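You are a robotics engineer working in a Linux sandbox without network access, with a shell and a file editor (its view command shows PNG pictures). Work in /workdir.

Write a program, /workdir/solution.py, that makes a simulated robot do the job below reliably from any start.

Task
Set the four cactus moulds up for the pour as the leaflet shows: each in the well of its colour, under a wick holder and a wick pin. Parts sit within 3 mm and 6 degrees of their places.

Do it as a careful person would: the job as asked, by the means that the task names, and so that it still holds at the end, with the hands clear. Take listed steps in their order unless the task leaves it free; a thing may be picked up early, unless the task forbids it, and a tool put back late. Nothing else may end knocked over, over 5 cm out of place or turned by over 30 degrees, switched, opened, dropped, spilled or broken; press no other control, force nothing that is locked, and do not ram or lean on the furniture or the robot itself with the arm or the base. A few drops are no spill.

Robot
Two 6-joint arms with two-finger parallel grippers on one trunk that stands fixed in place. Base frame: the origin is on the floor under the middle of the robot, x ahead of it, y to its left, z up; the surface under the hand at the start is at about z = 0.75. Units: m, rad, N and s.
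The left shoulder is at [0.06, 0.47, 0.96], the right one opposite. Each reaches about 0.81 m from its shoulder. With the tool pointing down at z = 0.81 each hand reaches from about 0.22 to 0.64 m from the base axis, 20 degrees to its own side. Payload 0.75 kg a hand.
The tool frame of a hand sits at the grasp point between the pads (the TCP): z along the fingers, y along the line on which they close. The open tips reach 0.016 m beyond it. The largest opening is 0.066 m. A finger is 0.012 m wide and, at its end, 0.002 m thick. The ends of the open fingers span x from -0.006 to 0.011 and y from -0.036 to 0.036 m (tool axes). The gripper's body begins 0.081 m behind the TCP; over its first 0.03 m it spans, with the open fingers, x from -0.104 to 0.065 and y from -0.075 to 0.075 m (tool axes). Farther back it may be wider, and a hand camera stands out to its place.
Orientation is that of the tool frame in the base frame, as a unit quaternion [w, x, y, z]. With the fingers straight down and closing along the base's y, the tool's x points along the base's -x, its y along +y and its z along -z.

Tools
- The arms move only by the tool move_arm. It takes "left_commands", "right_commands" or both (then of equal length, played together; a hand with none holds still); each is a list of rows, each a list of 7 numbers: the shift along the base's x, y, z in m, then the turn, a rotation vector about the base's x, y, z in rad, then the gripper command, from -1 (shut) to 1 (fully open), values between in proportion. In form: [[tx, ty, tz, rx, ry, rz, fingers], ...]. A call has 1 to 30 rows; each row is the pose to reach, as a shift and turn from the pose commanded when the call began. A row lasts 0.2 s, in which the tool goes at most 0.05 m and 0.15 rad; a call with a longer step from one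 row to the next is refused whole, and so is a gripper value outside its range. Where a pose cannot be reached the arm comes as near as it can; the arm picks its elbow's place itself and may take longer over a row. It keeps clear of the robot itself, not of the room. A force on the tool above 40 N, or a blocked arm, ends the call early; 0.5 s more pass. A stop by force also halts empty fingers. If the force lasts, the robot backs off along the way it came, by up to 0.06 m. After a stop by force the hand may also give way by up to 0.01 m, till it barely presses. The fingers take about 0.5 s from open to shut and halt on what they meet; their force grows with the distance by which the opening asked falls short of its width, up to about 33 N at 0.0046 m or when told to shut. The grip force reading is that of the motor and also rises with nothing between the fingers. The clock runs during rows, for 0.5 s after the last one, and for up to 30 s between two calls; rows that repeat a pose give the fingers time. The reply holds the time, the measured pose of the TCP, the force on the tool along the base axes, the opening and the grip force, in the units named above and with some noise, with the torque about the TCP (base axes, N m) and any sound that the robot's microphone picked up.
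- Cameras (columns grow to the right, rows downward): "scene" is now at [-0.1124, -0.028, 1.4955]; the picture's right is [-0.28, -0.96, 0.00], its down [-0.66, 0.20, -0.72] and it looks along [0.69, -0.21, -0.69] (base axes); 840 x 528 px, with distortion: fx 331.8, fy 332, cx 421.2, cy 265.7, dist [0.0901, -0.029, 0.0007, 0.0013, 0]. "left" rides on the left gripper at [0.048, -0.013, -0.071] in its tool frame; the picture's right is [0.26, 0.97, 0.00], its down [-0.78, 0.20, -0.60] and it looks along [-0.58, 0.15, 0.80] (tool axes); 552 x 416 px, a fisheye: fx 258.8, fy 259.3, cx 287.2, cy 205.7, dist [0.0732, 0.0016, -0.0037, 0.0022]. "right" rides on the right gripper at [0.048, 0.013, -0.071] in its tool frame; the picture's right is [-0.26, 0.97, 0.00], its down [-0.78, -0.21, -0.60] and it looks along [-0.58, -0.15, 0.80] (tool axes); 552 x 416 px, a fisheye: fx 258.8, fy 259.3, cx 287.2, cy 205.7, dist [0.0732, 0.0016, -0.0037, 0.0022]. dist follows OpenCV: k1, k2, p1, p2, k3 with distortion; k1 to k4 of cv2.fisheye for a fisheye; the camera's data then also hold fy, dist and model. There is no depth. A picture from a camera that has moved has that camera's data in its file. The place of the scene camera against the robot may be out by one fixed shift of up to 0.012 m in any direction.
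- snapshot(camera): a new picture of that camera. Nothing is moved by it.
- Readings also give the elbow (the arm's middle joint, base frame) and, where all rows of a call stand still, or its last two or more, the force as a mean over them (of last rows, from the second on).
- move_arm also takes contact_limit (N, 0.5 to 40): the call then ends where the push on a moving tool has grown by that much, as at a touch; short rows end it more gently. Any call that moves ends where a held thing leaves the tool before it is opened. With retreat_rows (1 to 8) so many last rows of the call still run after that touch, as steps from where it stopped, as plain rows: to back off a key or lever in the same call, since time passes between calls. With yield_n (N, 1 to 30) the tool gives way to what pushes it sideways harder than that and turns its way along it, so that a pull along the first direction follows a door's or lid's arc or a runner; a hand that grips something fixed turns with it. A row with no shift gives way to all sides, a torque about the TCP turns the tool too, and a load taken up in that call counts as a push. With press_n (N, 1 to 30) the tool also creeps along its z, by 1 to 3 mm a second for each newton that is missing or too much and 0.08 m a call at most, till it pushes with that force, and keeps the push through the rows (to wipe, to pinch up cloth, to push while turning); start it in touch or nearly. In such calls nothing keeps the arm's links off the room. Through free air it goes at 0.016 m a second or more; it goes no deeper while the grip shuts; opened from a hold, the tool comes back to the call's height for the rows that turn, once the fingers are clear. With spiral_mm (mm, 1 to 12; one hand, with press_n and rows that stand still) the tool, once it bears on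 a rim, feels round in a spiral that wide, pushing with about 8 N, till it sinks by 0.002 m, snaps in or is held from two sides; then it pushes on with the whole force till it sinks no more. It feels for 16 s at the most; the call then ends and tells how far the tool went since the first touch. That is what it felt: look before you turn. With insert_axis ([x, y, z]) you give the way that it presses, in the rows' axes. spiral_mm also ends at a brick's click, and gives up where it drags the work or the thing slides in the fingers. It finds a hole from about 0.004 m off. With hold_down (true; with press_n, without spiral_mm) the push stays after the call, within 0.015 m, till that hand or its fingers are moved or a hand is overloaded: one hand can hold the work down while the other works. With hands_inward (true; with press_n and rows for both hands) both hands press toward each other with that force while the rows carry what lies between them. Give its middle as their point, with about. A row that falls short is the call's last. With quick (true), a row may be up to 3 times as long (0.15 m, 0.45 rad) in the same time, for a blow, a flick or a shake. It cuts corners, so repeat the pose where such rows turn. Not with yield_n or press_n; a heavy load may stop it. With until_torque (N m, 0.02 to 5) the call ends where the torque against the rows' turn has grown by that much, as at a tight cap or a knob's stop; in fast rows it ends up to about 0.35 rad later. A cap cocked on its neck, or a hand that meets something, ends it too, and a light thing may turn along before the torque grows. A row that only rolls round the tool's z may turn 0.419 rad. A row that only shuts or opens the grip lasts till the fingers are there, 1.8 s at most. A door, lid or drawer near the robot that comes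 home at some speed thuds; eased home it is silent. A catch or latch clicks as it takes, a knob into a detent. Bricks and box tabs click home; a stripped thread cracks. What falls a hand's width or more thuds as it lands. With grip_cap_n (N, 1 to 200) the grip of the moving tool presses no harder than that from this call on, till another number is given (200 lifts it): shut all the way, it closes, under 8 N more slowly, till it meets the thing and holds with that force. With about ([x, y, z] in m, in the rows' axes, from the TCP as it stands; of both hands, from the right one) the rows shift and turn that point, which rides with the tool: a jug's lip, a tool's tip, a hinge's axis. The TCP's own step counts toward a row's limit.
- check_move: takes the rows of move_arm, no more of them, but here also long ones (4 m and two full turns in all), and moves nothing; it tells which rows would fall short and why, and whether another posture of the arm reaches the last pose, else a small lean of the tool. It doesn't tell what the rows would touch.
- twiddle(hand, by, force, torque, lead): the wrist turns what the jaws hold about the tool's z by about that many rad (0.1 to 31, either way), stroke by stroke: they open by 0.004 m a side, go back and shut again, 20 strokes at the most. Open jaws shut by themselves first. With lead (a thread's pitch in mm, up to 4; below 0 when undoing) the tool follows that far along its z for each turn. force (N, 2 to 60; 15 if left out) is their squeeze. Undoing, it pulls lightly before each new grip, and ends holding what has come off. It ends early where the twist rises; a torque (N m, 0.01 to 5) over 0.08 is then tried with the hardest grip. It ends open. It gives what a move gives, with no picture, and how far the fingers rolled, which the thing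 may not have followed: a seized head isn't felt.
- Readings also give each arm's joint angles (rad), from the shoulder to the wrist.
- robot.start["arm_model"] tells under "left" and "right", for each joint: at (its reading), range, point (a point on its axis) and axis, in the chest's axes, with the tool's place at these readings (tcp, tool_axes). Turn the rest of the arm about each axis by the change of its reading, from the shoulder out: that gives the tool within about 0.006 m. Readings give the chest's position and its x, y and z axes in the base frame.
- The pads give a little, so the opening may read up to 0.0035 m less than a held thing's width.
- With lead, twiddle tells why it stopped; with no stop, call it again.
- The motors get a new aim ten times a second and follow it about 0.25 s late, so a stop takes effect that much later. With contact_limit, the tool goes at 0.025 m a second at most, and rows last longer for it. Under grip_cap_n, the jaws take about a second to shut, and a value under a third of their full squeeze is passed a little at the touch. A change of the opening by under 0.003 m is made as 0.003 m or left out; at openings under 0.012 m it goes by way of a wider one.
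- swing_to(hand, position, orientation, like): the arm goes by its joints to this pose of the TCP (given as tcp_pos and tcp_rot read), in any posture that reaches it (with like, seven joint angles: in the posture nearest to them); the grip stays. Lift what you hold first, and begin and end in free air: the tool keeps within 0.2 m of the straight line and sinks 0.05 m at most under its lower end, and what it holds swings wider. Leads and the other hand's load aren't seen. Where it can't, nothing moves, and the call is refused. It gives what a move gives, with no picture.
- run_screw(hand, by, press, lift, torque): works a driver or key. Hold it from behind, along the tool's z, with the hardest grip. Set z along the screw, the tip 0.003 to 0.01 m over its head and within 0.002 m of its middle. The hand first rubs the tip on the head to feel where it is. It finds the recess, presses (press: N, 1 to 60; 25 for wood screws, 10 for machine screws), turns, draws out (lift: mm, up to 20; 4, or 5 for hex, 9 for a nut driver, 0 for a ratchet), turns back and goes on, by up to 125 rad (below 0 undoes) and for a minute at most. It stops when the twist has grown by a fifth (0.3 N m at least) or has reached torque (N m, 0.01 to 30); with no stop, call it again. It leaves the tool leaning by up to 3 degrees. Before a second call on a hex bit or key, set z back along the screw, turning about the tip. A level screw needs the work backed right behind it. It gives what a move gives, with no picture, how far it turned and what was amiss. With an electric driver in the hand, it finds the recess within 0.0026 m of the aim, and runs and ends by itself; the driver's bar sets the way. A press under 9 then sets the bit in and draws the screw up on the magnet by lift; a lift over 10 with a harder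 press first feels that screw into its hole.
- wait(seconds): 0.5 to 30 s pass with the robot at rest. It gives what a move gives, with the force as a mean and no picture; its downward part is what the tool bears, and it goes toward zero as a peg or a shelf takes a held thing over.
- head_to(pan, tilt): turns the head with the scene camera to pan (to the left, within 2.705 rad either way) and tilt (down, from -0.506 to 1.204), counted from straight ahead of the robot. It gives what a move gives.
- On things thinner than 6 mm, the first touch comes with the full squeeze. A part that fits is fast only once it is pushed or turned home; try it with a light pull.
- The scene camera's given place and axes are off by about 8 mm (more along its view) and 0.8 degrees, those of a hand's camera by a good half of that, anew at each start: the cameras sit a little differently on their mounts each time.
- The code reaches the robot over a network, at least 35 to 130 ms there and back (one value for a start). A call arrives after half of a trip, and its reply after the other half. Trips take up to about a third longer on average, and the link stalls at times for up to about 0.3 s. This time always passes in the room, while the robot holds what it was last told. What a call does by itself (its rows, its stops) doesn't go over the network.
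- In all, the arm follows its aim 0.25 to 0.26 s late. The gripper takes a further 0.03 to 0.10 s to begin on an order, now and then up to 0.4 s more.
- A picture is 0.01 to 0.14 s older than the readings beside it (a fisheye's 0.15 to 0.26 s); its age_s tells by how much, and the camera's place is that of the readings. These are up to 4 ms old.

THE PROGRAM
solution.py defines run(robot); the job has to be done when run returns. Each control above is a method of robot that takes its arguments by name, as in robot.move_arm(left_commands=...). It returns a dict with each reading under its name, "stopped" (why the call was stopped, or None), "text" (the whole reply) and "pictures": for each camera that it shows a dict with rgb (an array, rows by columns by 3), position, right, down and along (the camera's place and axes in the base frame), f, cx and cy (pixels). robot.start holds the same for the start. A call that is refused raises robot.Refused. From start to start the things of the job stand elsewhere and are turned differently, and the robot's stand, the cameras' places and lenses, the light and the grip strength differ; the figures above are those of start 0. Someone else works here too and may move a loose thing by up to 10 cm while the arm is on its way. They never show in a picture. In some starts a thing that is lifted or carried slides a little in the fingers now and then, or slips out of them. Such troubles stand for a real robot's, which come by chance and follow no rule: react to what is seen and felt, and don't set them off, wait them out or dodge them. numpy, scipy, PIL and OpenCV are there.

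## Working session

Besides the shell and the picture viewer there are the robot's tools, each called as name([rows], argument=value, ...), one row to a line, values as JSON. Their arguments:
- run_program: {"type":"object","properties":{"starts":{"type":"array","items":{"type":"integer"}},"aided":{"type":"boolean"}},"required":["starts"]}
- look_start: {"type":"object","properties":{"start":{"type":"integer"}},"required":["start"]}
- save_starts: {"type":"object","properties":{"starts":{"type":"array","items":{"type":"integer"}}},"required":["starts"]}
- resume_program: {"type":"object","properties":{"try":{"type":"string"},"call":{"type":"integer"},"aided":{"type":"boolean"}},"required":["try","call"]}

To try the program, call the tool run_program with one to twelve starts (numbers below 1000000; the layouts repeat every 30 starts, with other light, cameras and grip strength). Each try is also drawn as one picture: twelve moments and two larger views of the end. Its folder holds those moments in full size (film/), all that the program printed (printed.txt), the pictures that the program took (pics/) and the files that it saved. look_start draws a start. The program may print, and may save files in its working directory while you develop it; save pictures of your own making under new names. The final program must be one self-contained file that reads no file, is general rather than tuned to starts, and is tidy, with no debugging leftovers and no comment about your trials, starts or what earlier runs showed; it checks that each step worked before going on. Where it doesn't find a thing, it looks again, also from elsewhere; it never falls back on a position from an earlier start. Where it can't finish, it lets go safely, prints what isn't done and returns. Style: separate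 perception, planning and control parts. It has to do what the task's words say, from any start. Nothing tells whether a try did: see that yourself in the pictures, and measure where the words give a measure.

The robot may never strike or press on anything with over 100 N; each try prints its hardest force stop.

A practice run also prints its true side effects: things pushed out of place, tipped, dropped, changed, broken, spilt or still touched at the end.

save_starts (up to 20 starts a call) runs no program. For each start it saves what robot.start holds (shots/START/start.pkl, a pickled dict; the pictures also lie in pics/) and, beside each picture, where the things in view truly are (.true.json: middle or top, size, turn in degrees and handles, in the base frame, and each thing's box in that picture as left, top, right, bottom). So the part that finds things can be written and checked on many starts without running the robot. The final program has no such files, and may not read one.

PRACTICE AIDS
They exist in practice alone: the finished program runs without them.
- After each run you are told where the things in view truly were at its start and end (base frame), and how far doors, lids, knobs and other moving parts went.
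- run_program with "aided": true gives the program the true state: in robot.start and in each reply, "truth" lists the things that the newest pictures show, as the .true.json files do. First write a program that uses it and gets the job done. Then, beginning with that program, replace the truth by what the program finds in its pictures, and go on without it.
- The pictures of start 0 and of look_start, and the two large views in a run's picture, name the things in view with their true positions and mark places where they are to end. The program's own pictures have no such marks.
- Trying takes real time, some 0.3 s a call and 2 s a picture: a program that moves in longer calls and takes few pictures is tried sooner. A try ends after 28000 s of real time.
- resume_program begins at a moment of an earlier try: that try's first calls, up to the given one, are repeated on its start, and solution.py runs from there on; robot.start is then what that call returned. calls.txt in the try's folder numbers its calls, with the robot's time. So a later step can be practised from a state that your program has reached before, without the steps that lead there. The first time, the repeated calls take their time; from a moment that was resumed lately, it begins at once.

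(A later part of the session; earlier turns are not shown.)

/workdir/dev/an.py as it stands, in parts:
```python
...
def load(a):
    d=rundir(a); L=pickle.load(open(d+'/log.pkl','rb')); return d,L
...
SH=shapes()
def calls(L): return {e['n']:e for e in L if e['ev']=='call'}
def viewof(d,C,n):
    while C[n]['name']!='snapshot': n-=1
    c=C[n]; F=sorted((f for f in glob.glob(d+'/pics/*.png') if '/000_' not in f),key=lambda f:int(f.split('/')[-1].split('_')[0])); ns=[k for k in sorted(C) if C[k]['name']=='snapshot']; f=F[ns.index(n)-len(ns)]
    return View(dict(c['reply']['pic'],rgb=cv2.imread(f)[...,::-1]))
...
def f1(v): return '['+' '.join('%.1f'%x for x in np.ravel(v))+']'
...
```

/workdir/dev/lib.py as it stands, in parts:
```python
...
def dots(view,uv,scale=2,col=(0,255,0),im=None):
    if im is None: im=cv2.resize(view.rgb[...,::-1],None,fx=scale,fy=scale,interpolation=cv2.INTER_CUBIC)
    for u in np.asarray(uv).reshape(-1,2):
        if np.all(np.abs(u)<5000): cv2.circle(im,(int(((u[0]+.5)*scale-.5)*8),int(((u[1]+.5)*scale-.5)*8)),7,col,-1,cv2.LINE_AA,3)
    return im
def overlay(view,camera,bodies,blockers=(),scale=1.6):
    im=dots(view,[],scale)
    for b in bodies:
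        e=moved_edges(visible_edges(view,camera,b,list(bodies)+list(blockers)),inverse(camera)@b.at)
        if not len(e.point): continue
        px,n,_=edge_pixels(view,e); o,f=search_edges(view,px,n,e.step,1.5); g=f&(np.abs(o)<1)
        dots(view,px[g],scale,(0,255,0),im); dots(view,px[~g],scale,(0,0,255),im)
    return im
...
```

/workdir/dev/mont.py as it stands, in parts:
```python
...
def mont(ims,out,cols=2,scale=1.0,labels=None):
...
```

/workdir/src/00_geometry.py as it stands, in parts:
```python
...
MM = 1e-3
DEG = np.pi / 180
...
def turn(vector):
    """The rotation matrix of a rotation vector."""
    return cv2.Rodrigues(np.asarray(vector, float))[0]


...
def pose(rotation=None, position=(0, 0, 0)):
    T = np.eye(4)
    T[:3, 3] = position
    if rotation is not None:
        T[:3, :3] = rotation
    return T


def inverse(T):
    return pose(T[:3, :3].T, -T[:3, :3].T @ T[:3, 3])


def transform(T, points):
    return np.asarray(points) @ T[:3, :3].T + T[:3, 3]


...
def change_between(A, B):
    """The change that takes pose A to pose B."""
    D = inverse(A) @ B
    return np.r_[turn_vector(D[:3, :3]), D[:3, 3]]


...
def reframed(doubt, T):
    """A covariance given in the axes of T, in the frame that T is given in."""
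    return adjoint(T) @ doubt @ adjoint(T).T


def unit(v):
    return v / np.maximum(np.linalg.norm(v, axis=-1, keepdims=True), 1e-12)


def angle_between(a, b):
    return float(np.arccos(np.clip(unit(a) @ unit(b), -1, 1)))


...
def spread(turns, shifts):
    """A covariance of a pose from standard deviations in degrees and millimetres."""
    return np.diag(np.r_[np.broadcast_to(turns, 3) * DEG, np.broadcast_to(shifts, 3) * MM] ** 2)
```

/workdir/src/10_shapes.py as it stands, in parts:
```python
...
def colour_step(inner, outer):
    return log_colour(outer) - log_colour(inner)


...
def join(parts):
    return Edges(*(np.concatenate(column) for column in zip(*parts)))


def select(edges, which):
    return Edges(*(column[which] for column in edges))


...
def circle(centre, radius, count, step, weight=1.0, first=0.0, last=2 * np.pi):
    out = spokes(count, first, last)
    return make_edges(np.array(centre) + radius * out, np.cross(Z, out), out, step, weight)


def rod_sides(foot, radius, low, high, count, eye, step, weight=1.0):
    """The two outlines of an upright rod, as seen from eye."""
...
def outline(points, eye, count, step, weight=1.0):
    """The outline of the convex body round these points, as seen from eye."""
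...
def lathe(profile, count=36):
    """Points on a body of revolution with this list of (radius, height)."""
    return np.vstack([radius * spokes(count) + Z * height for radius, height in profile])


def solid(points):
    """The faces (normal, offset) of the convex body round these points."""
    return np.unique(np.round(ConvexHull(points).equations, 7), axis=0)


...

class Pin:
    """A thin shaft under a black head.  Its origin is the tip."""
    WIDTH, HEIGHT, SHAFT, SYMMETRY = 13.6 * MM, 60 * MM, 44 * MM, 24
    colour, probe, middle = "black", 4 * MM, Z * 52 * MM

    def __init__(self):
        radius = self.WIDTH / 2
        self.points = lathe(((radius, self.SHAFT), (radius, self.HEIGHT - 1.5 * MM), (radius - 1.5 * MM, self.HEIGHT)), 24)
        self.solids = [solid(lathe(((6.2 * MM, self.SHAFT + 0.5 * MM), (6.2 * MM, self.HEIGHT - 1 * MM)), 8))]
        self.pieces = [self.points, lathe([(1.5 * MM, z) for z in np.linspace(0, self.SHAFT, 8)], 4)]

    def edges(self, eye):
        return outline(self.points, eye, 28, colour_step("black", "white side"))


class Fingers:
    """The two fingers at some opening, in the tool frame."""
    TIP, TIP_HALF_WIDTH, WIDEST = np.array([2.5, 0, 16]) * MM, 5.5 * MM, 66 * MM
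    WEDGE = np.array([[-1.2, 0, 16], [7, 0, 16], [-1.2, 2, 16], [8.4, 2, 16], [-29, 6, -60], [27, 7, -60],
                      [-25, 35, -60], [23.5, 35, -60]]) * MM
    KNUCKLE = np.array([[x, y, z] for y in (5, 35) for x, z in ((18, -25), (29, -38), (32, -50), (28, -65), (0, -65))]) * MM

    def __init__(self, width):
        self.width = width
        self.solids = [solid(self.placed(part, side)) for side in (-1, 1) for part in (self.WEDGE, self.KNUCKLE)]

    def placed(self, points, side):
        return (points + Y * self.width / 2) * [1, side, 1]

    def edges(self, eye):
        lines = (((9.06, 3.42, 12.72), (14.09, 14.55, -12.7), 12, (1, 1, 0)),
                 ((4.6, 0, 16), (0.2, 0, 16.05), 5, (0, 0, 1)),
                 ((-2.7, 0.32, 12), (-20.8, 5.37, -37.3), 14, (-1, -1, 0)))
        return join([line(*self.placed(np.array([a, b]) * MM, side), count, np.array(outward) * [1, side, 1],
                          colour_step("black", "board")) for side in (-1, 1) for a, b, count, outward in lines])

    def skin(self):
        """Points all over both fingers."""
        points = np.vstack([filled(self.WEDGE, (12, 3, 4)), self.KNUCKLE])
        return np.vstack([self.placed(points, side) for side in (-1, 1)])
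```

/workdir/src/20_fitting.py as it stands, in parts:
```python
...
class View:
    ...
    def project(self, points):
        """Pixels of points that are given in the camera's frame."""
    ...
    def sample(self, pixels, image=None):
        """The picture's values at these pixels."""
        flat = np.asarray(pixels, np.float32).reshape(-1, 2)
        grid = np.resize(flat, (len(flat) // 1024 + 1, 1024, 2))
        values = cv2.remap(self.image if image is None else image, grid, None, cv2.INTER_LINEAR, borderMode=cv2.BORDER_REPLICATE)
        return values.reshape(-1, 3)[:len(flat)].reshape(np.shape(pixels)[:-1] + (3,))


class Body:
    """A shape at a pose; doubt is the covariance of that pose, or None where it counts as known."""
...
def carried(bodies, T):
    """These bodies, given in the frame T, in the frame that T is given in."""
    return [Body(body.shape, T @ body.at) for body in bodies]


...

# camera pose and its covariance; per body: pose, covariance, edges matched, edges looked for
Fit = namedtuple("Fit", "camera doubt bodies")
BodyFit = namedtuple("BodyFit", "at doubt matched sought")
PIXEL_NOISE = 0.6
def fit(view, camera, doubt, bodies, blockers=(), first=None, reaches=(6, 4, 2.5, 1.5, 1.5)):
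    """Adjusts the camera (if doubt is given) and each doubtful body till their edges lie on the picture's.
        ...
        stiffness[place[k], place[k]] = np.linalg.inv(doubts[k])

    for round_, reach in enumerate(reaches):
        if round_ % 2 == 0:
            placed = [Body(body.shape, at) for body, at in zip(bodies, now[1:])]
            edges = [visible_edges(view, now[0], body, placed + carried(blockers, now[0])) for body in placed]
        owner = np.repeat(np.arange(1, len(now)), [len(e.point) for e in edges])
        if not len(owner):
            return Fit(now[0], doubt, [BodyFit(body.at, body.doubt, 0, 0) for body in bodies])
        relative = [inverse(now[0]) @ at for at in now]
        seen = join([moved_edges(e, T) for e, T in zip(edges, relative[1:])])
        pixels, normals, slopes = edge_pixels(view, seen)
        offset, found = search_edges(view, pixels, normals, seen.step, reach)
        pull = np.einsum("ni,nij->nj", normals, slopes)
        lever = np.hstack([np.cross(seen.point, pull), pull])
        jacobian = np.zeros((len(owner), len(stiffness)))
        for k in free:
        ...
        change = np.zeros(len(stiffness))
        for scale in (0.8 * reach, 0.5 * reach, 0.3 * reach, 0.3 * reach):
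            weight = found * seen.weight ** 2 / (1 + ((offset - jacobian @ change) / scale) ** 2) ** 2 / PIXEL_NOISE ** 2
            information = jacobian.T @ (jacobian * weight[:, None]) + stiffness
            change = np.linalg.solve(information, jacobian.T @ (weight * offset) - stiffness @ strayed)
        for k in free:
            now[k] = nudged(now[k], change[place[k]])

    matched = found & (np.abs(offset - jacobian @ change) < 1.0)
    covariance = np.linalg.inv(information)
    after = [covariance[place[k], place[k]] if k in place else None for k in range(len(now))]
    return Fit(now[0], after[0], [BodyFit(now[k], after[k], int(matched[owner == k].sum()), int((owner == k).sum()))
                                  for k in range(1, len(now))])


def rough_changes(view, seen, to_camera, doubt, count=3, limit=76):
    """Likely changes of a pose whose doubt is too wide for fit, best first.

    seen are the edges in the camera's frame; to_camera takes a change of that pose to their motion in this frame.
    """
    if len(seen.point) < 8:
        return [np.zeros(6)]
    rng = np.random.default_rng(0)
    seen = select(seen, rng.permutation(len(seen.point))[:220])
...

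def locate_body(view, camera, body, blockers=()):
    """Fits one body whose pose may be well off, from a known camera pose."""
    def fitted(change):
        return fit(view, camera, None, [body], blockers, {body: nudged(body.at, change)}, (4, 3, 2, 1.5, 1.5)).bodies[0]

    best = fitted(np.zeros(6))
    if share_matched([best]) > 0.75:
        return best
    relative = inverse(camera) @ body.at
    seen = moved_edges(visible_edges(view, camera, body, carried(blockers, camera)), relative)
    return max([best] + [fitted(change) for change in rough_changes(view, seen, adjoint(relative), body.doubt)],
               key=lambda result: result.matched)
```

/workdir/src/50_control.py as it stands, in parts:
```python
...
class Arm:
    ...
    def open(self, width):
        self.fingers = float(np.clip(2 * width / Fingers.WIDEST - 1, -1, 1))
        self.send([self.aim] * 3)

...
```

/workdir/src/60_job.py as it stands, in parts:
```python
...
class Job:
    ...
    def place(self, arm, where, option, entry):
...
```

View /workdir/v/a.png

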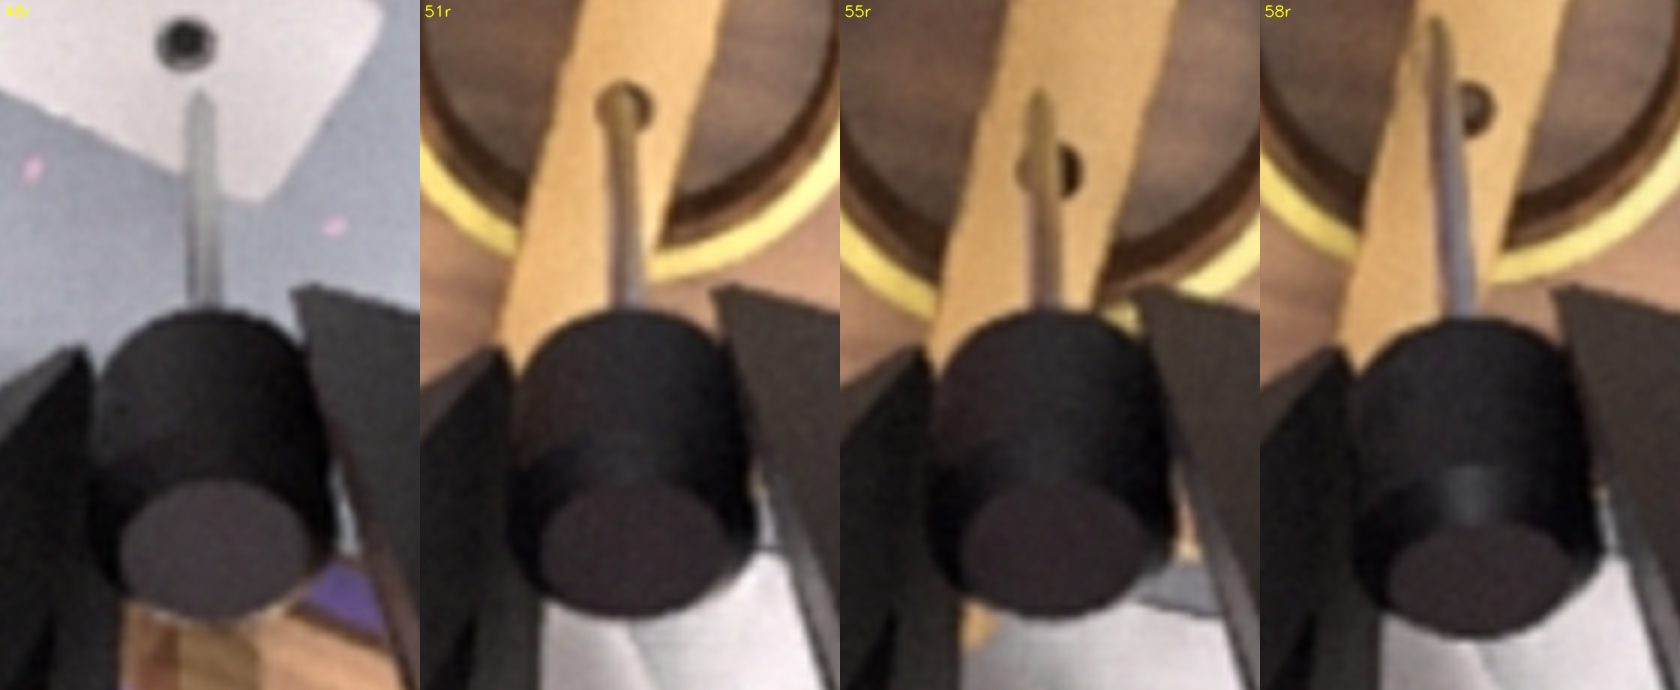

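```bash
cd /workdir; cat > dev/pin1.py <<'E'
import sys; sys.argv=['x','none']
exec(open('/workdir/dev/an.py').read())
d,L=load('013_start17'); C=calls(L); LK={e['n']:e for e in L if e['ev']=='look'}
at=LK[46]['load'][0]; mount=LK[46]['mount']; T=inverse(mount)@at; eye=inverse(T)[:3,3]
print(eye*1e3)
ims=[]
for n in (46,48,51,55):
    v=viewof(d,C,n); sc=8; im=dots(v,[],sc); im=(255*(im/255.)**0.6).astype(np.uint8)
    for r,z,c in ((6.85,44,(0,255,0)),(6.85,56,(0,255,255)),(4.9,60,(0,0,255)),(1.5,6,(255,0,0)),(0.3,0,(0,0,255)),(1.5,20,(255,0,0))):
        dots(v,v.project(transform(T,lathe([(r*MM,z*MM)],40 if r>2 else 10))),sc,c,im)
    ims.append(im[100*sc:205*sc,255*sc:305*sc].copy())
mont(ims,'/workdir/v/a.png',4,1,[46,48,51,55])
E
python3 dev/pin1.py
```

```text
[-47.07 -27.58 124.42]
```

View /workdir/v/a.png

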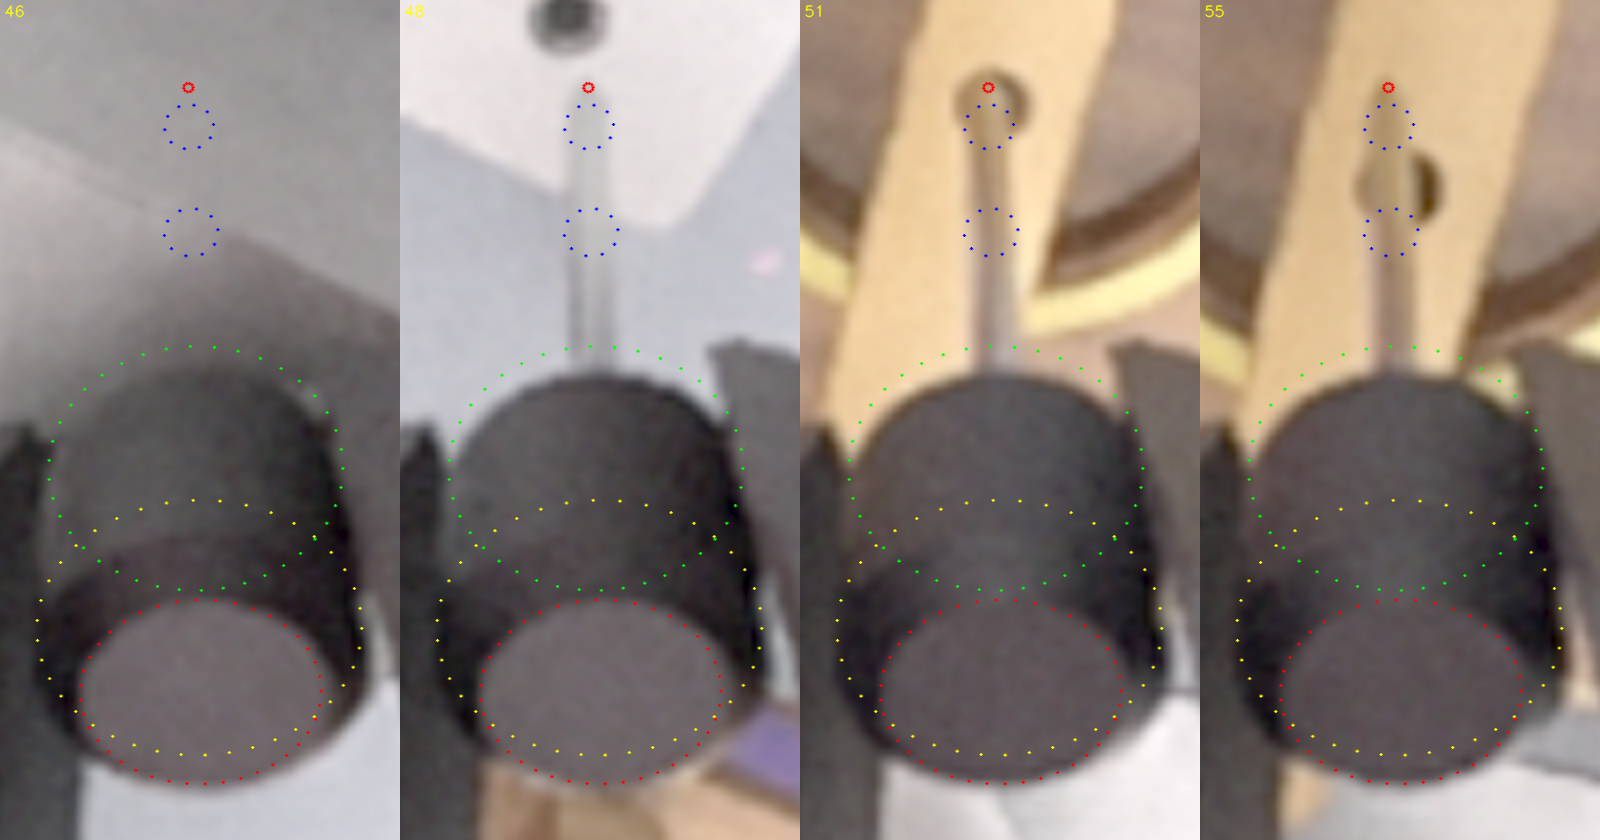

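```bash
cd /workdir; cat > dev/ed.py <<'E'
def sub(f,a,b):
    f='/workdir/src/'+[x for x in __import__('os').listdir('/workdir/src') if x.startswith(str(f))][0]
    s=open(f).read(); assert s.count(a)==1,(f,s.count(a),a); open(f,'w').write(s.replace(a,b))
def between(f,a,z,b):
    f='/workdir/src/'+[x for x in __import__('os').listdir('/workdir/src') if x.startswith(str(f))][0]
    s=open(f).read(); assert s.count(a)==1,(f,s.count(a),a); i=s.index(a); j=s.index(z,i+1) if z else len(s); open(f,'w').write(s[:i]+b+s[j:])
E
python3 - <<'E'
exec(open('/workdir/dev/ed.py').read())
between(10,'class Pin:','class Fingers:','''class Pin:
    """A pointed steel shaft under a black head.  Its origin is the tip."""
    WIDTH, HEIGHT, SHAFT, SYMMETRY = 14 * MM, 60 * MM, 44 * MM, 24
    HEAD = ((5 * MM, SHAFT), (7 * MM, 46 * MM), (7 * MM, 58 * MM), (5.05 * MM, HEIGHT))
    RADIUS, POINT = 1.25 * MM, 4 * MM
    colour, probe, middle = "black", 4 * MM, Z * 52 * MM

    def __init__(self):
        self.points = lathe(self.HEAD, 24)
        self.solids = [solid(lathe(((6.4 * MM, 45.5 * MM), (6.4 * MM, 58.5 * MM)), 12))]
        self.pieces = [self.points, lathe([(self.RADIUS, z) for z in np.linspace(0, self.SHAFT, 8)], 4)]
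        self.cone = lathe(((0.3 * MM, 0), (self.RADIUS, self.POINT), (self.RADIUS, 2 * self.POINT)), 12)

    def edges(self, eye):
        point = outline(self.cone, eye, 16, 0, 1.2)
        return join([outline(self.points, eye, 28, colour_step("black", "white side")),
                     rod_sides((0, 0), self.RADIUS, 1.5 * self.POINT, self.SHAFT - 8 * MM, 5, eye, 0, 0.8),
                     select(point, point.point[:, 2] < 0.9 * self.POINT)])


''')
sub(20,'''# camera pose and its covariance; per body: pose, covariance, edges matched, edges looked for
Fit = namedtuple("Fit", "camera doubt bodies")
BodyFit = namedtuple("BodyFit", "at doubt matched sought")''','''# camera pose and its covariance; per body: pose, covariance, edges matched, edges looked for, and how closely they match
Fit = namedtuple("Fit", "camera doubt bodies")
BodyFit = namedtuple("BodyFit", "at doubt matched sought score")''')
sub(20,"BodyFit(body.at, body.doubt, 0, 0)","BodyFit(body.at, body.doubt, 0, 0, 0)")
between(20,"    matched = found & (np.abs","def rough_changes",'''    miss = np.where(found, np.abs(offset - jacobian @ change), np.inf)
    score = seen.weight * np.exp(-0.5 * (miss / PIXEL_NOISE) ** 2)
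    covariance = np.linalg.inv(information)
    after = [covariance[place[k], place[k]] if k in place else None for k in range(len(now))]
    return Fit(now[0], after[0], [BodyFit(now[k], after[k], np.sum(miss[owner == k] < 1), np.sum(owner == k), score[owner == k].sum())
                                  for k in range(1, len(now))])


''')
E
cat > dev/pin2.py <<'E'
import sys; sys.argv=['x','none']
exec(open('/workdir/dev/an.py').read())
d,L=load('013_start17'); C=calls(L); LK={e['n']:e for e in L if e['ev']=='look'}
at=LK[46]['load'][0]; mount=LK[46]['mount']; ims=[]
fing=Body(Fingers(LK[46]['width']),inverse(mount)); P=Pin()
pinch=inverse(at)@pose(None,Fingers.TIP-Z*5*MM)
for n in sorted(LK):
    if n<46: continue
    v=viewof(d,C,n); e=LK[n]
    bl=[fing]+carried([Body(s,b[0]) for s,b in zip(SH,e['bodies']) if b[0] is not None],inverse(e['camera']))
    r0=fit(v,mount,None,[Body(P,at,reframed(spread(.1,.05),pinch))],bl,None,(2,1.5,1.5)).bodies[0]
    r1=fit(v,mount,None,[Body(P,at,reframed(spread([.5,1.5,.5],[.7,.2,.7]),pinch))],bl,None,(3,2,1.5,1.5)).bodies[0]
    r2=locate_body(v,mount,Body(P,at,reframed(spread([2,10,3],[3,.7,3]),pinch)),bl)
    tr=[t for t in C[n]['reply']['truth'] if 'pin' in t['name'] and t['centre'][2]>.8]
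    st=e['bodies'][1][0]; T=inverse(st)@e['tool']@r2.at
    print(n,*['%d/%d %.1f '%(r.matched,r.sought,r.score)+f1((r.at-at)[:3,3]*1e3)+'%.1f°'%(change_between(at@pinch,r.at@pinch)[1]/DEG) for r in (r0,r1,r2)],'| tilt %.1f'%(angle_between(T[:3,2],Z)/DEG),tr and tr[0]['tilt'], tr and f1(transform(T,[0,0,.03])*1e3-(np.array(tr[0]['centre'])-[.465,-.22,.759])*1e3))
    if n in (48,51,55,58,62,83,87): ims.append(overlay(v,mount,[Body(P,r2.at)],carried(bl,mount),6)[85*6:210*6,257*6:302*6].copy())
mont(ims,'/workdir/v/a.png',7,1)
E
python3 dev/pin2.py
```

```text
46 12/12 8.9 [-0.0 -0.0 -0.0]0.0° 11/12 10.1 [-0.0 0.0 -0.2]0.1° 12/12 10.7 [-1.1 0.3 -0.7]-1.7° | tilt 1.7 [] []
48 23/24 16.6 [0.0 -0.0 -0.0]0.0° 23/24 17.9 [0.3 -0.0 0.1]0.6° 23/25 19.9 [0.1 -0.2 1.1]1.0° | tilt 1.0 0 [0.6 0.4 -1.5]
51 23/25 18.7 [-0.0 0.0 -0.0]0.0° 21/26 18.0 [0.9 0.0 -0.0]1.2° 24/27 20.2 [2.0 0.5 0.3]2.7° | tilt 10.5 8 [0.3 0.1 -0.5]
53 25/25 19.8 [0.0 0.0 0.0]0.0° 25/25 21.2 [0.2 -0.1 0.2]0.5° 25/25 21.5 [0.2 -0.1 0.3]0.6° | tilt 8.1 8 [0.1 0.6 -0.5]
55 23/25 18.4 [0.0 0.0 -0.0]0.0° 24/25 20.5 [0.4 -0.0 0.2]0.7° 23/24 20.0 [0.3 -0.1 0.4]0.8° | tilt 8.1 7 [0.3 0.7 -0.4]
58 5/25 2.9 [-0.0 0.0 -0.0]-0.0° 16/25 12.3 [0.4 -0.3 -0.8]1.0° 26/27 23.9 [4.4 -0.4 -2.3]5.1° | tilt 12.0 15 [1.5 0.9 -0.4]
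60 2/25 2.0 [-0.0 0.0 -0.0]-0.0° 13/25 10.1 [0.1 -0.5 -0.7]0.6° 24/27 20.1 [2.8 -0.7 -2.3]3.1° | tilt 5.1 11 [2.0 1.4 0.4]
62 3/25 2.7 [-0.0 0.0 -0.0]-0.0° 13/25 10.8 [-0.2 -0.3 -0.7]0.2° 25/26 21.5 [1.8 -0.9 -2.2]1.9° | tilt 3.3 10 [2.4 1.5 -0.0]
64 2/25 1.3 [-0.0 -0.0 -0.0]-0.0° 11/25 9.9 [-0.8 -0.0 -0.7]-0.5° 24/27 20.3 [0.7 -1.5 -2.3]0.5° | tilt 2.2 10 [3.0 1.5 0.9]
66 2/24 1.7 [-0.0 -0.0 -0.0]-0.0° 10/25 9.0 [-0.9 0.0 -0.6]-0.5° 21/27 19.0 [0.3 1.4 -2.1]0.1° | tilt 3.7 10 [2.3 2.0 0.4]
68 3/24 2.4 [0.0 -0.0 -0.0]0.0° 13/24 10.9 [-0.1 -0.5 -0.7]0.3° 23/28 20.2 [4.4 -0.5 -2.5]5.0° | tilt 6.5 10 [2.2 0.7 0.5]
70 2/25 1.4 [-0.0 0.0 -0.0]-0.0° 15/24 10.3 [-1.8 -0.5 -0.5]-1.6° 24/27 21.3 [2.0 -1.1 -2.4]2.1° | tilt 3.0 10 [2.9 1.0 0.6]
72 0/25 0.7 [-0.0 0.0 -0.0]-0.0° 16/25 11.9 [-0.8 -0.5 -0.8]-0.5° 26/27 23.7 [8.0 0.2 -3.0]9.4° | tilt 10.0 9 [0.5 -0.0 -0.2]
74 1/25 2.1 [-0.0 0.0 0.0]-0.0° 11/24 9.4 [-0.7 -0.4 -0.5]-0.4° 24/26 20.1 [1.3 -0.9 -2.2]1.3° | tilt 1.9 9 [3.3 0.8 0.3]
76 3/25 2.2 [0.0 0.0 -0.0]0.0° 11/25 10.2 [-0.6 -0.2 -0.6]-0.2° 25/28 22.4 [2.4 -1.2 -2.4]2.7° | tilt 2.6 9 [2.9 1.2 0.6]
78 3/25 2.3 [-0.0 -0.0 -0.0]-0.0° 17/25 11.3 [-0.5 -0.2 -0.8]-0.1° 25/27 22.8 [7.8 0.0 -2.9]9.3° | tilt 9.1 8 [0.5 0.7 0.3]
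80 3/25 3.1 [0.0 0.0 -0.0]0.0° 11/25 9.6 [-1.3 0.0 -0.5]-1.0° 20/26 18.0 [-0.1 1.5 -2.1]-0.4° | tilt 4.2 8 [2.8 1.9 0.7]
83 3/25 1.5 [-0.0 0.0 0.0]-0.0° 10/26 8.5 [0.2 -0.3 -0.7]1.0° 25/28 22.4 [3.4 -1.8 -3.1]4.0° | tilt 2.9 15 [4.9 1.6 -0.0]
85 5/25 3.1 [0.0 -0.0 -0.0]0.0° 12/26 10.6 [0.1 -0.3 -0.7]1.0° 27/28 22.5 [12.7 -0.0 -5.1]15.5° | tilt 14.2 14 [0.6 0.2 0.3]
87 4/25 2.4 [0.0 -0.0 -0.0]0.0° 14/26 11.4 [1.2 -0.2 -0.9]2.2° 28/28 25.1 [13.9 0.2 -5.5]17.1° | tilt 16.1 15 [0.3 0.0 -0.1]
```

View /workdir/v/a.png

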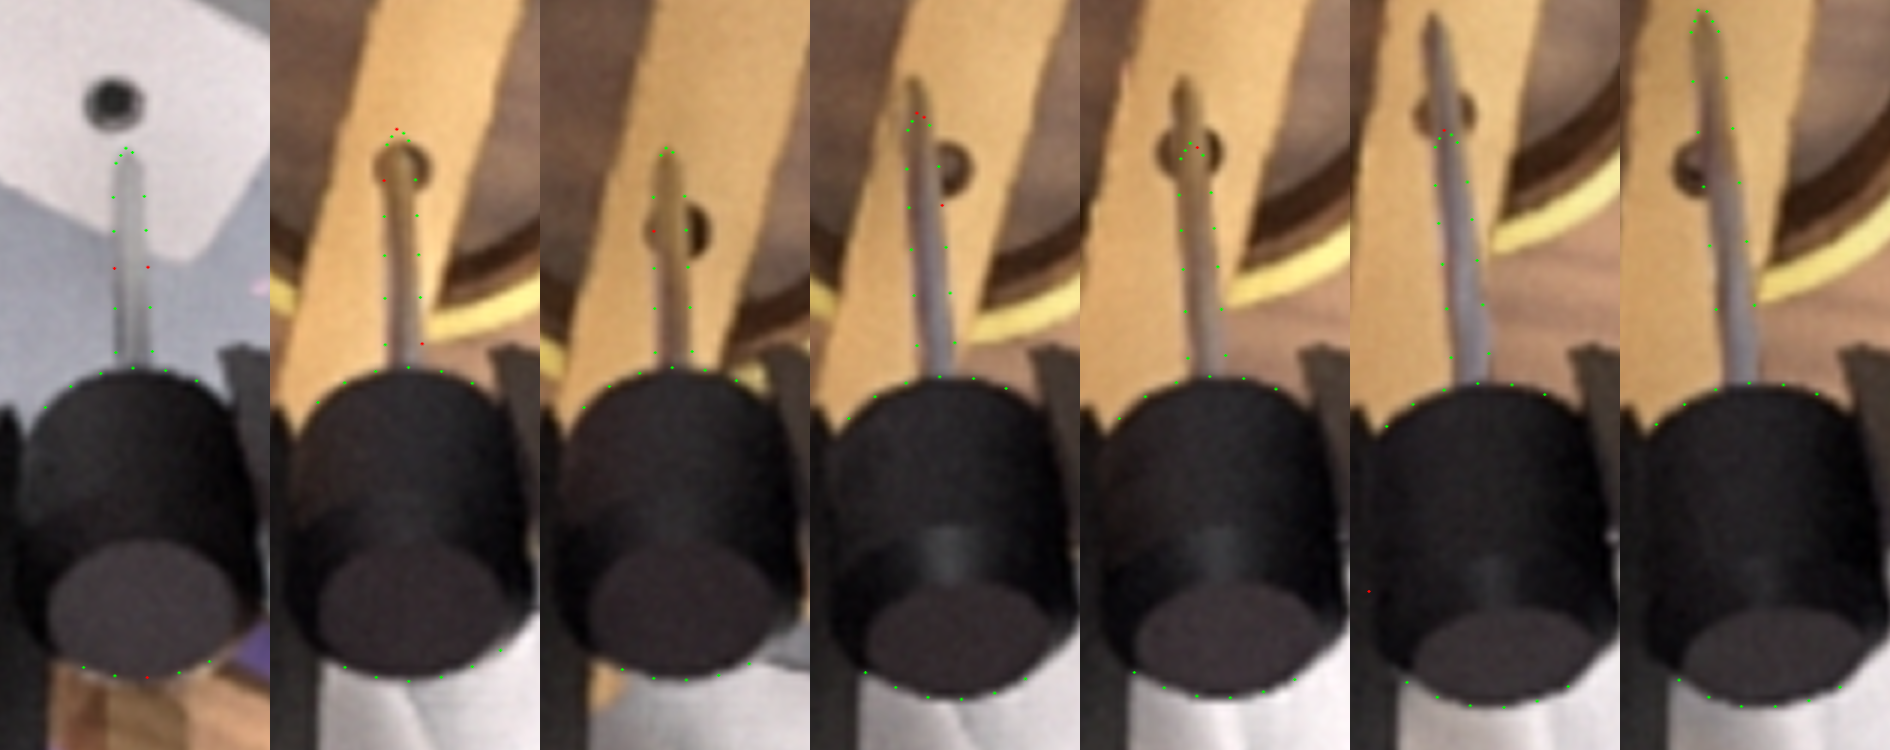

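```bash
cd /workdir; python3 - <<'E'
exec(open('/workdir/dev/ed.py').read())
between(10,"        point = outline(self.cone","class Fingers:",'''        point, low, high = outline(self.cone, eye, 16, 0, 1.2), 1.2 * self.POINT, self.SHAFT - 8 * MM
        count = int(angle_between(eye - Z * low, eye - Z * high) / 0.008) + 2       # the longer it looks, the more it counts
        return join([outline(self.points, eye, 28, colour_step("black", "white side")),
                     rod_sides((0, 0), self.RADIUS, low, high, count, eye, 0, 0.7),
                     select(point, point.point[:, 2] < 0.9 * self.POINT)])


''')
sub(20,"score = seen.weight * np.exp(-0.5 * (miss / PIXEL_NOISE) ** 2)","score = seen.weight * (np.exp(-0.5 * (miss / PIXEL_NOISE) ** 2) - 0.35)")
sub(20,'''def locate_body(view''','''def locate_swung(view, camera, body, pivot, blockers):
    """Fits a body that may have swung far about the y axis of the pivot frame, which is given in its own."""
    def fitted(angle):
        at = body.at @ pivot @ pose(turn(Y * angle)) @ inverse(pivot)
        doubt = reframed(spread([0.4, 1.5, 0.5], [1, 0.2, 1]), pivot)
        return fit(view, camera, None, [Body(body.shape, at, doubt)], blockers, None, (2.5, 1.5, 1.5)).bodies[0]

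    return max((fitted(angle) for angle in np.arange(-24, 25, 2) * DEG), key=lambda result: result.score)


def locate_body(view''')
E
python3 - <<'E'
s=open('/workdir/dev/pin2.py').read()
s=s.replace("    tr=[t","    r1=r2; t0=time.process_time(); r2=locate_swung(v,mount,Body(P,r1.at),pose(inverse(r1.at)[:3,:3],P.middle),bl); t0=time.process_time()-t0\n    tr=[t").replace("print(n,","print(n,'%.2fs'%t0,")
open('/workdir/dev/pin2.py','w').write(s)
E
python3 dev/pin2.py
```

```text
46 0.16s 12/12 4.7 [-0.0 -0.0 -0.0]0.0° 12/12 6.5 [-1.1 0.3 -0.7]-1.7° 12/13 6.4 [-4.2 0.4 -0.8]-5.3° | tilt 5.3 [] []
48 0.16s 44/48 15.2 [0.0 -0.0 -0.0]0.0° 43/48 17.3 [0.1 -0.2 1.1]0.9° 47/54 18.1 [2.6 0.1 1.0]4.0° | tilt 4.0 0 [-0.1 -0.1 -1.7]
51 0.15s 44/49 16.4 [-0.0 0.0 -0.0]-0.0° 46/52 16.8 [1.9 0.4 0.3]2.7° 44/48 16.8 [-0.8 0.0 0.4]-0.6° | tilt 7.2 8 [1.3 0.5 -0.4]
53 0.15s 47/49 18.1 [0.0 0.0 0.0]0.0° 46/49 19.3 [0.2 -0.1 0.3]0.5° 48/50 20.3 [0.5 -0.1 0.3]0.9° | tilt 8.4 8 [0.0 0.6 -0.6]
55 0.14s 44/49 16.2 [0.0 0.0 -0.0]0.0° 44/49 18.2 [0.3 -0.1 0.4]0.8° 45/49 18.7 [0.5 -0.1 0.5]1.0° | tilt 8.4 7 [0.3 0.7 -0.5]
58 0.15s 9/49 -8.5 [0.0 -0.0 -0.0]0.0° 49/53 20.5 [2.1 -1.1 -2.3]2.3° 56/58 24.0 [5.3 -0.4 -2.8]6.1° | tilt 12.9 15 [1.1 0.8 0.0]
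60 0.17s 4/49 -11.0 [-0.0 0.0 -0.0]-0.0° 45/54 18.3 [2.4 -1.0 -2.3]2.6° 52/61 19.9 [7.3 -0.2 -3.2]8.5° | tilt 10.4 11 [0.2 0.7 0.6]
62 0.17s 5/49 -10.7 [-0.0 0.0 -0.0]-0.0° 47/53 20.2 [1.6 -1.1 -2.3]1.6° 52/61 20.9 [7.2 -0.2 -3.3]8.3° | tilt 9.6 10 [0.2 0.8 0.1]
64 0.16s 6/48 -10.4 [0.0 -0.0 -0.0]0.0° 49/54 20.1 [2.1 -1.1 -2.3]2.3° 49/53 21.2 [2.0 -1.1 -2.4]2.0° | tilt 3.8 10 [2.5 1.4 0.9]
66 0.15s 6/48 -9.9 [-0.0 -0.0 -0.0]-0.0° 46/53 18.8 [1.6 -1.2 -2.3]1.6° 49/56 20.4 [3.0 -1.0 -2.6]3.3° | tilt 4.4 10 [1.7 0.7 0.5]
68 0.15s 9/48 -8.4 [0.0 -0.0 -0.0]0.0° 43/51 16.8 [-0.3 -1.4 -2.2]-0.6° 49/59 17.6 [6.7 -0.4 -3.2]7.6° | tilt 9.0 10 [1.2 0.3 0.8]
70 0.14s 8/49 -9.7 [-0.0 0.0 -0.0]-0.0° 49/54 20.7 [2.6 -0.9 -2.4]2.8° 51/56 21.6 [3.2 -0.8 -2.6]3.5° | tilt 4.5 10 [2.5 0.9 0.6]
72 0.15s 5/49 -10.8 [-0.0 -0.0 -0.0]-0.0° 49/53 20.0 [0.3 -1.4 -2.5]-0.0° 50/57 20.6 [2.9 -1.0 -2.8]3.0° | tilt 3.4 9 [2.2 0.5 0.6]
74 0.17s 5/49 -9.5 [-0.0 -0.0 0.0]-0.0° 46/52 18.4 [0.9 -1.2 -2.2]0.8° 47/53 18.7 [0.9 -1.2 -2.3]0.8° | tilt 1.2 9 [3.5 0.7 0.4]
76 0.17s 5/48 -9.9 [0.0 -0.0 -0.0]0.0° 49/54 20.1 [2.7 -0.9 -2.3]3.0° 51/57 20.9 [4.5 -0.6 -2.7]5.1° | tilt 5.2 9 [2.1 1.1 0.5]
78 0.23s 11/48 -7.2 [-0.0 -0.0 -0.0]-0.0° 50/59 19.5 [7.8 0.1 -2.9]9.4° 49/59 20.1 [7.7 0.0 -2.9]9.1° | tilt 8.9 8 [0.5 0.7 0.4]
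80 0.15s 4/49 -10.3 [0.0 0.0 -0.0]0.0° 45/51 19.1 [0.5 -1.3 -2.3]0.3° 46/53 19.2 [0.5 -1.3 -2.3]0.3° | tilt 0.8 8 [3.1 0.8 0.7]
83 0.24s 13/49 -7.0 [-0.0 0.0 0.0]-0.0° 61/68 24.7 [13.7 0.2 -5.4]16.8° 61/68 24.8 [13.9 0.2 -5.5]17.1° | tilt 16.2 15 [0.9 0.6 -0.4]
85 0.24s 18/48 -4.0 [0.0 -0.0 -0.0]0.0° 62/66 25.3 [13.5 0.2 -5.4]16.5° 63/68 25.9 [14.1 0.2 -5.5]17.4° | tilt 16.1 14 [0.1 0.1 0.2]
87 0.24s 13/48 -6.3 [0.0 -0.0 -0.0]0.0° 64/68 27.9 [13.9 0.3 -5.4]17.0° 64/68 28.0 [13.9 0.3 -5.5]17.1° | tilt 16.1 15 [0.3 0.0 -0.1]
```

```bash
cd /workdir; python3 - <<'E'
exec(open('/workdir/dev/ed.py').read())
sub(20,"spread([0.4, 1.5, 0.5], [1, 0.2, 1])","spread([0.15, 1.2, 0.15], [1, 0.08, 1])")
s=open('/workdir/dev/pin2.py').read()
s=s.replace("spread([2,10,3],[3,.7,3])","spread([.15,10,.15],[3,.08,3])").replace("(48,51,55,58,62,83,87)","(48,51,64,66,70,74,80)")
open('/workdir/dev/pin2.py','w').write(s)
E
python3 dev/pin2.py
```

```text
46 0.14s 12/12 4.7 [-0.0 -0.0 -0.0]0.0° 11/12 6.0 [0.4 0.0 -0.4]0.3° 11/12 6.0 [0.4 0.0 -0.4]0.3° | tilt 0.4 [] []
48 0.14s 44/48 15.2 [0.0 -0.0 -0.0]0.0° 44/49 17.4 [0.3 -0.1 0.9]1.0° 44/49 17.6 [0.3 -0.1 1.0]1.0° | tilt 1.1 0 [0.5 0.3 -1.3]
51 0.14s 44/49 16.4 [-0.0 0.0 -0.0]-0.0° 45/51 15.7 [0.8 0.0 0.5]1.4° 45/48 17.1 [-0.8 -0.0 0.4]-0.6° | tilt 7.2 8 [1.3 0.5 -0.4]
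53 0.13s 47/49 18.1 [0.0 0.0 0.0]0.0° 45/48 18.2 [0.2 -0.0 0.5]0.6° 48/51 19.1 [0.6 -0.0 0.6]1.3° | tilt 8.8 8 [0.1 0.6 -0.9]
55 0.15s 44/49 16.2 [0.0 0.0 -0.0]0.0° 44/48 18.0 [0.4 -0.0 0.4]0.8° 46/51 19.2 [0.5 -0.0 0.6]1.1° | tilt 8.5 7 [0.3 0.7 -0.6]
58 0.23s 9/49 -8.5 [0.0 -0.0 -0.0]0.0° 56/59 24.1 [7.2 0.1 -2.4]8.9° 57/59 25.1 [7.5 0.1 -2.6]9.2° | tilt 16.1 15 [0.5 0.5 -0.7]
60 0.23s 4/49 -11.0 [-0.0 0.0 -0.0]-0.0° 51/60 21.3 [7.8 0.1 -2.6]9.5° 51/60 21.5 [7.9 0.1 -2.5]9.8° | tilt 11.9 11 [0.4 0.8 -0.4]
62 0.22s 5/49 -10.7 [-0.0 0.0 -0.0]-0.0° 50/60 21.4 [7.7 0.1 -2.5]9.5° 51/60 21.7 [7.9 0.1 -2.5]9.7° | tilt 11.2 10 [0.4 0.8 -0.9]
64 0.22s 6/48 -10.4 [0.0 -0.0 -0.0]0.0° 54/60 21.3 [7.7 0.0 -2.6]9.5° 53/60 21.6 [7.9 0.1 -2.5]9.8° | tilt 11.7 10 [0.7 0.8 -0.2]
66 0.23s 6/48 -9.9 [-0.0 -0.0 -0.0]-0.0° 51/60 20.9 [7.8 0.1 -2.6]9.6° 52/60 21.4 [8.0 0.1 -2.6]9.8° | tilt 11.1 10 [0.3 0.2 -0.6]
68 0.23s 9/48 -8.4 [0.0 -0.0 -0.0]0.0° 54/59 21.0 [7.8 0.1 -2.7]9.5° 55/60 21.8 [8.0 0.1 -2.6]9.7° | tilt 11.3 10 [1.1 0.3 -0.1]
70 0.22s 8/49 -9.7 [-0.0 0.0 -0.0]-0.0° 53/60 20.6 [7.8 0.1 -2.6]9.5° 53/60 21.0 [7.9 0.1 -2.7]9.6° | tilt 10.6 10 [1.1 0.4 -0.3]
72 0.23s 5/49 -10.8 [-0.0 -0.0 -0.0]-0.0° 52/60 21.3 [7.8 0.1 -2.6]9.6° 52/60 21.6 [7.9 0.1 -2.7]9.6° | tilt 10.2 9 [0.8 0.0 -0.5]
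74 0.16s 5/49 -9.5 [-0.0 -0.0 0.0]-0.0° 43/55 11.7 [3.7 -0.0 -2.2]4.3° 53/60 22.7 [7.9 0.1 -2.7]9.7° | tilt 10.2 9 [1.1 0.0 -0.6]
76 0.23s 5/48 -9.9 [0.0 -0.0 -0.0]0.0° 52/60 20.6 [7.9 0.1 -2.6]9.7° 54/62 21.7 [8.1 0.1 -2.5]10.0° | tilt 10.1 9 [1.2 0.8 -0.4]
78 0.23s 11/48 -7.2 [-0.0 -0.0 -0.0]-0.0° 51/59 18.6 [7.8 0.0 -2.6]9.5° 51/59 19.0 [7.8 0.1 -2.7]9.5° | tilt 9.4 8 [0.7 0.7 0.0]
80 0.23s 4/49 -10.3 [0.0 0.0 -0.0]0.0° 52/60 21.4 [7.8 0.1 -2.6]9.5° 53/60 22.5 [7.9 0.1 -2.6]9.7° | tilt 9.5 8 [0.6 0.1 -0.5]
83 0.23s 13/49 -7.0 [-0.0 0.0 0.0]-0.0° 60/67 23.2 [13.5 0.1 -5.2]16.7° 61/68 24.0 [13.6 0.1 -5.3]16.8° | tilt 15.9 15 [1.1 0.6 -0.5]
85 0.23s 18/48 -4.0 [0.0 -0.0 -0.0]0.0° 61/67 23.5 [13.5 0.1 -5.1]16.7° 63/67 24.6 [13.8 0.1 -5.2]17.2° | tilt 16.0 14 [0.3 0.1 0.0]
87 0.24s 13/48 -6.3 [0.0 -0.0 -0.0]0.0° 64/67 26.9 [13.7 0.1 -5.1]17.0° 65/68 27.4 [14.2 0.2 -5.2]17.9° | tilt 16.9 15 [0.5 0.1 -0.5]
```

```bash
cd /workdir; cat > dev/pin3.py <<'E'
import sys; sys.argv=['x','none']
exec(open('/workdir/dev/an.py').read())
d,L=load('013_start17'); C=calls(L); LK={e['n']:e for e in L if e['ev']=='look'}
at=LK[46]['load'][0]; mount=LK[46]['mount']; T=inverse(mount)@at; eye=inverse(T)[:3,3]
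side=unit(np.cross(Z,eye)); up=unit(np.cross(eye,side)); up*=np.sign(up[2])
ims=[]
for n in (48,53,55):
    v=viewof(d,C,n); v.image=v.rgb.astype(np.float32)
    a,b=np.meshgrid(np.arange(-3,3,0.02)*MM,np.arange(-3,6,0.02)*MM)
    im=v.sample(v.project(transform(T,a[...,None]*side+b[...,None]*up))); im=np.clip((im-im.mean((0,1)))*2.5+128,0,255).astype(np.uint8)[...,::-1].copy()
    P=Pin(); e=P.edges(eye)
    for p in e.point:
        q=eye+(p-eye)*(eye@eye)/((eye-p)@eye); cv2.circle(im,(int((q@side*1e3+3)*50),int((q@up*1e3+3)*50)),3,(0,255,0),-1)
    ims.append(im)
mont(ims,'/workdir/v/a.png',3,1)
E
python3 dev/pin3.py
```

```text
(no output)
```

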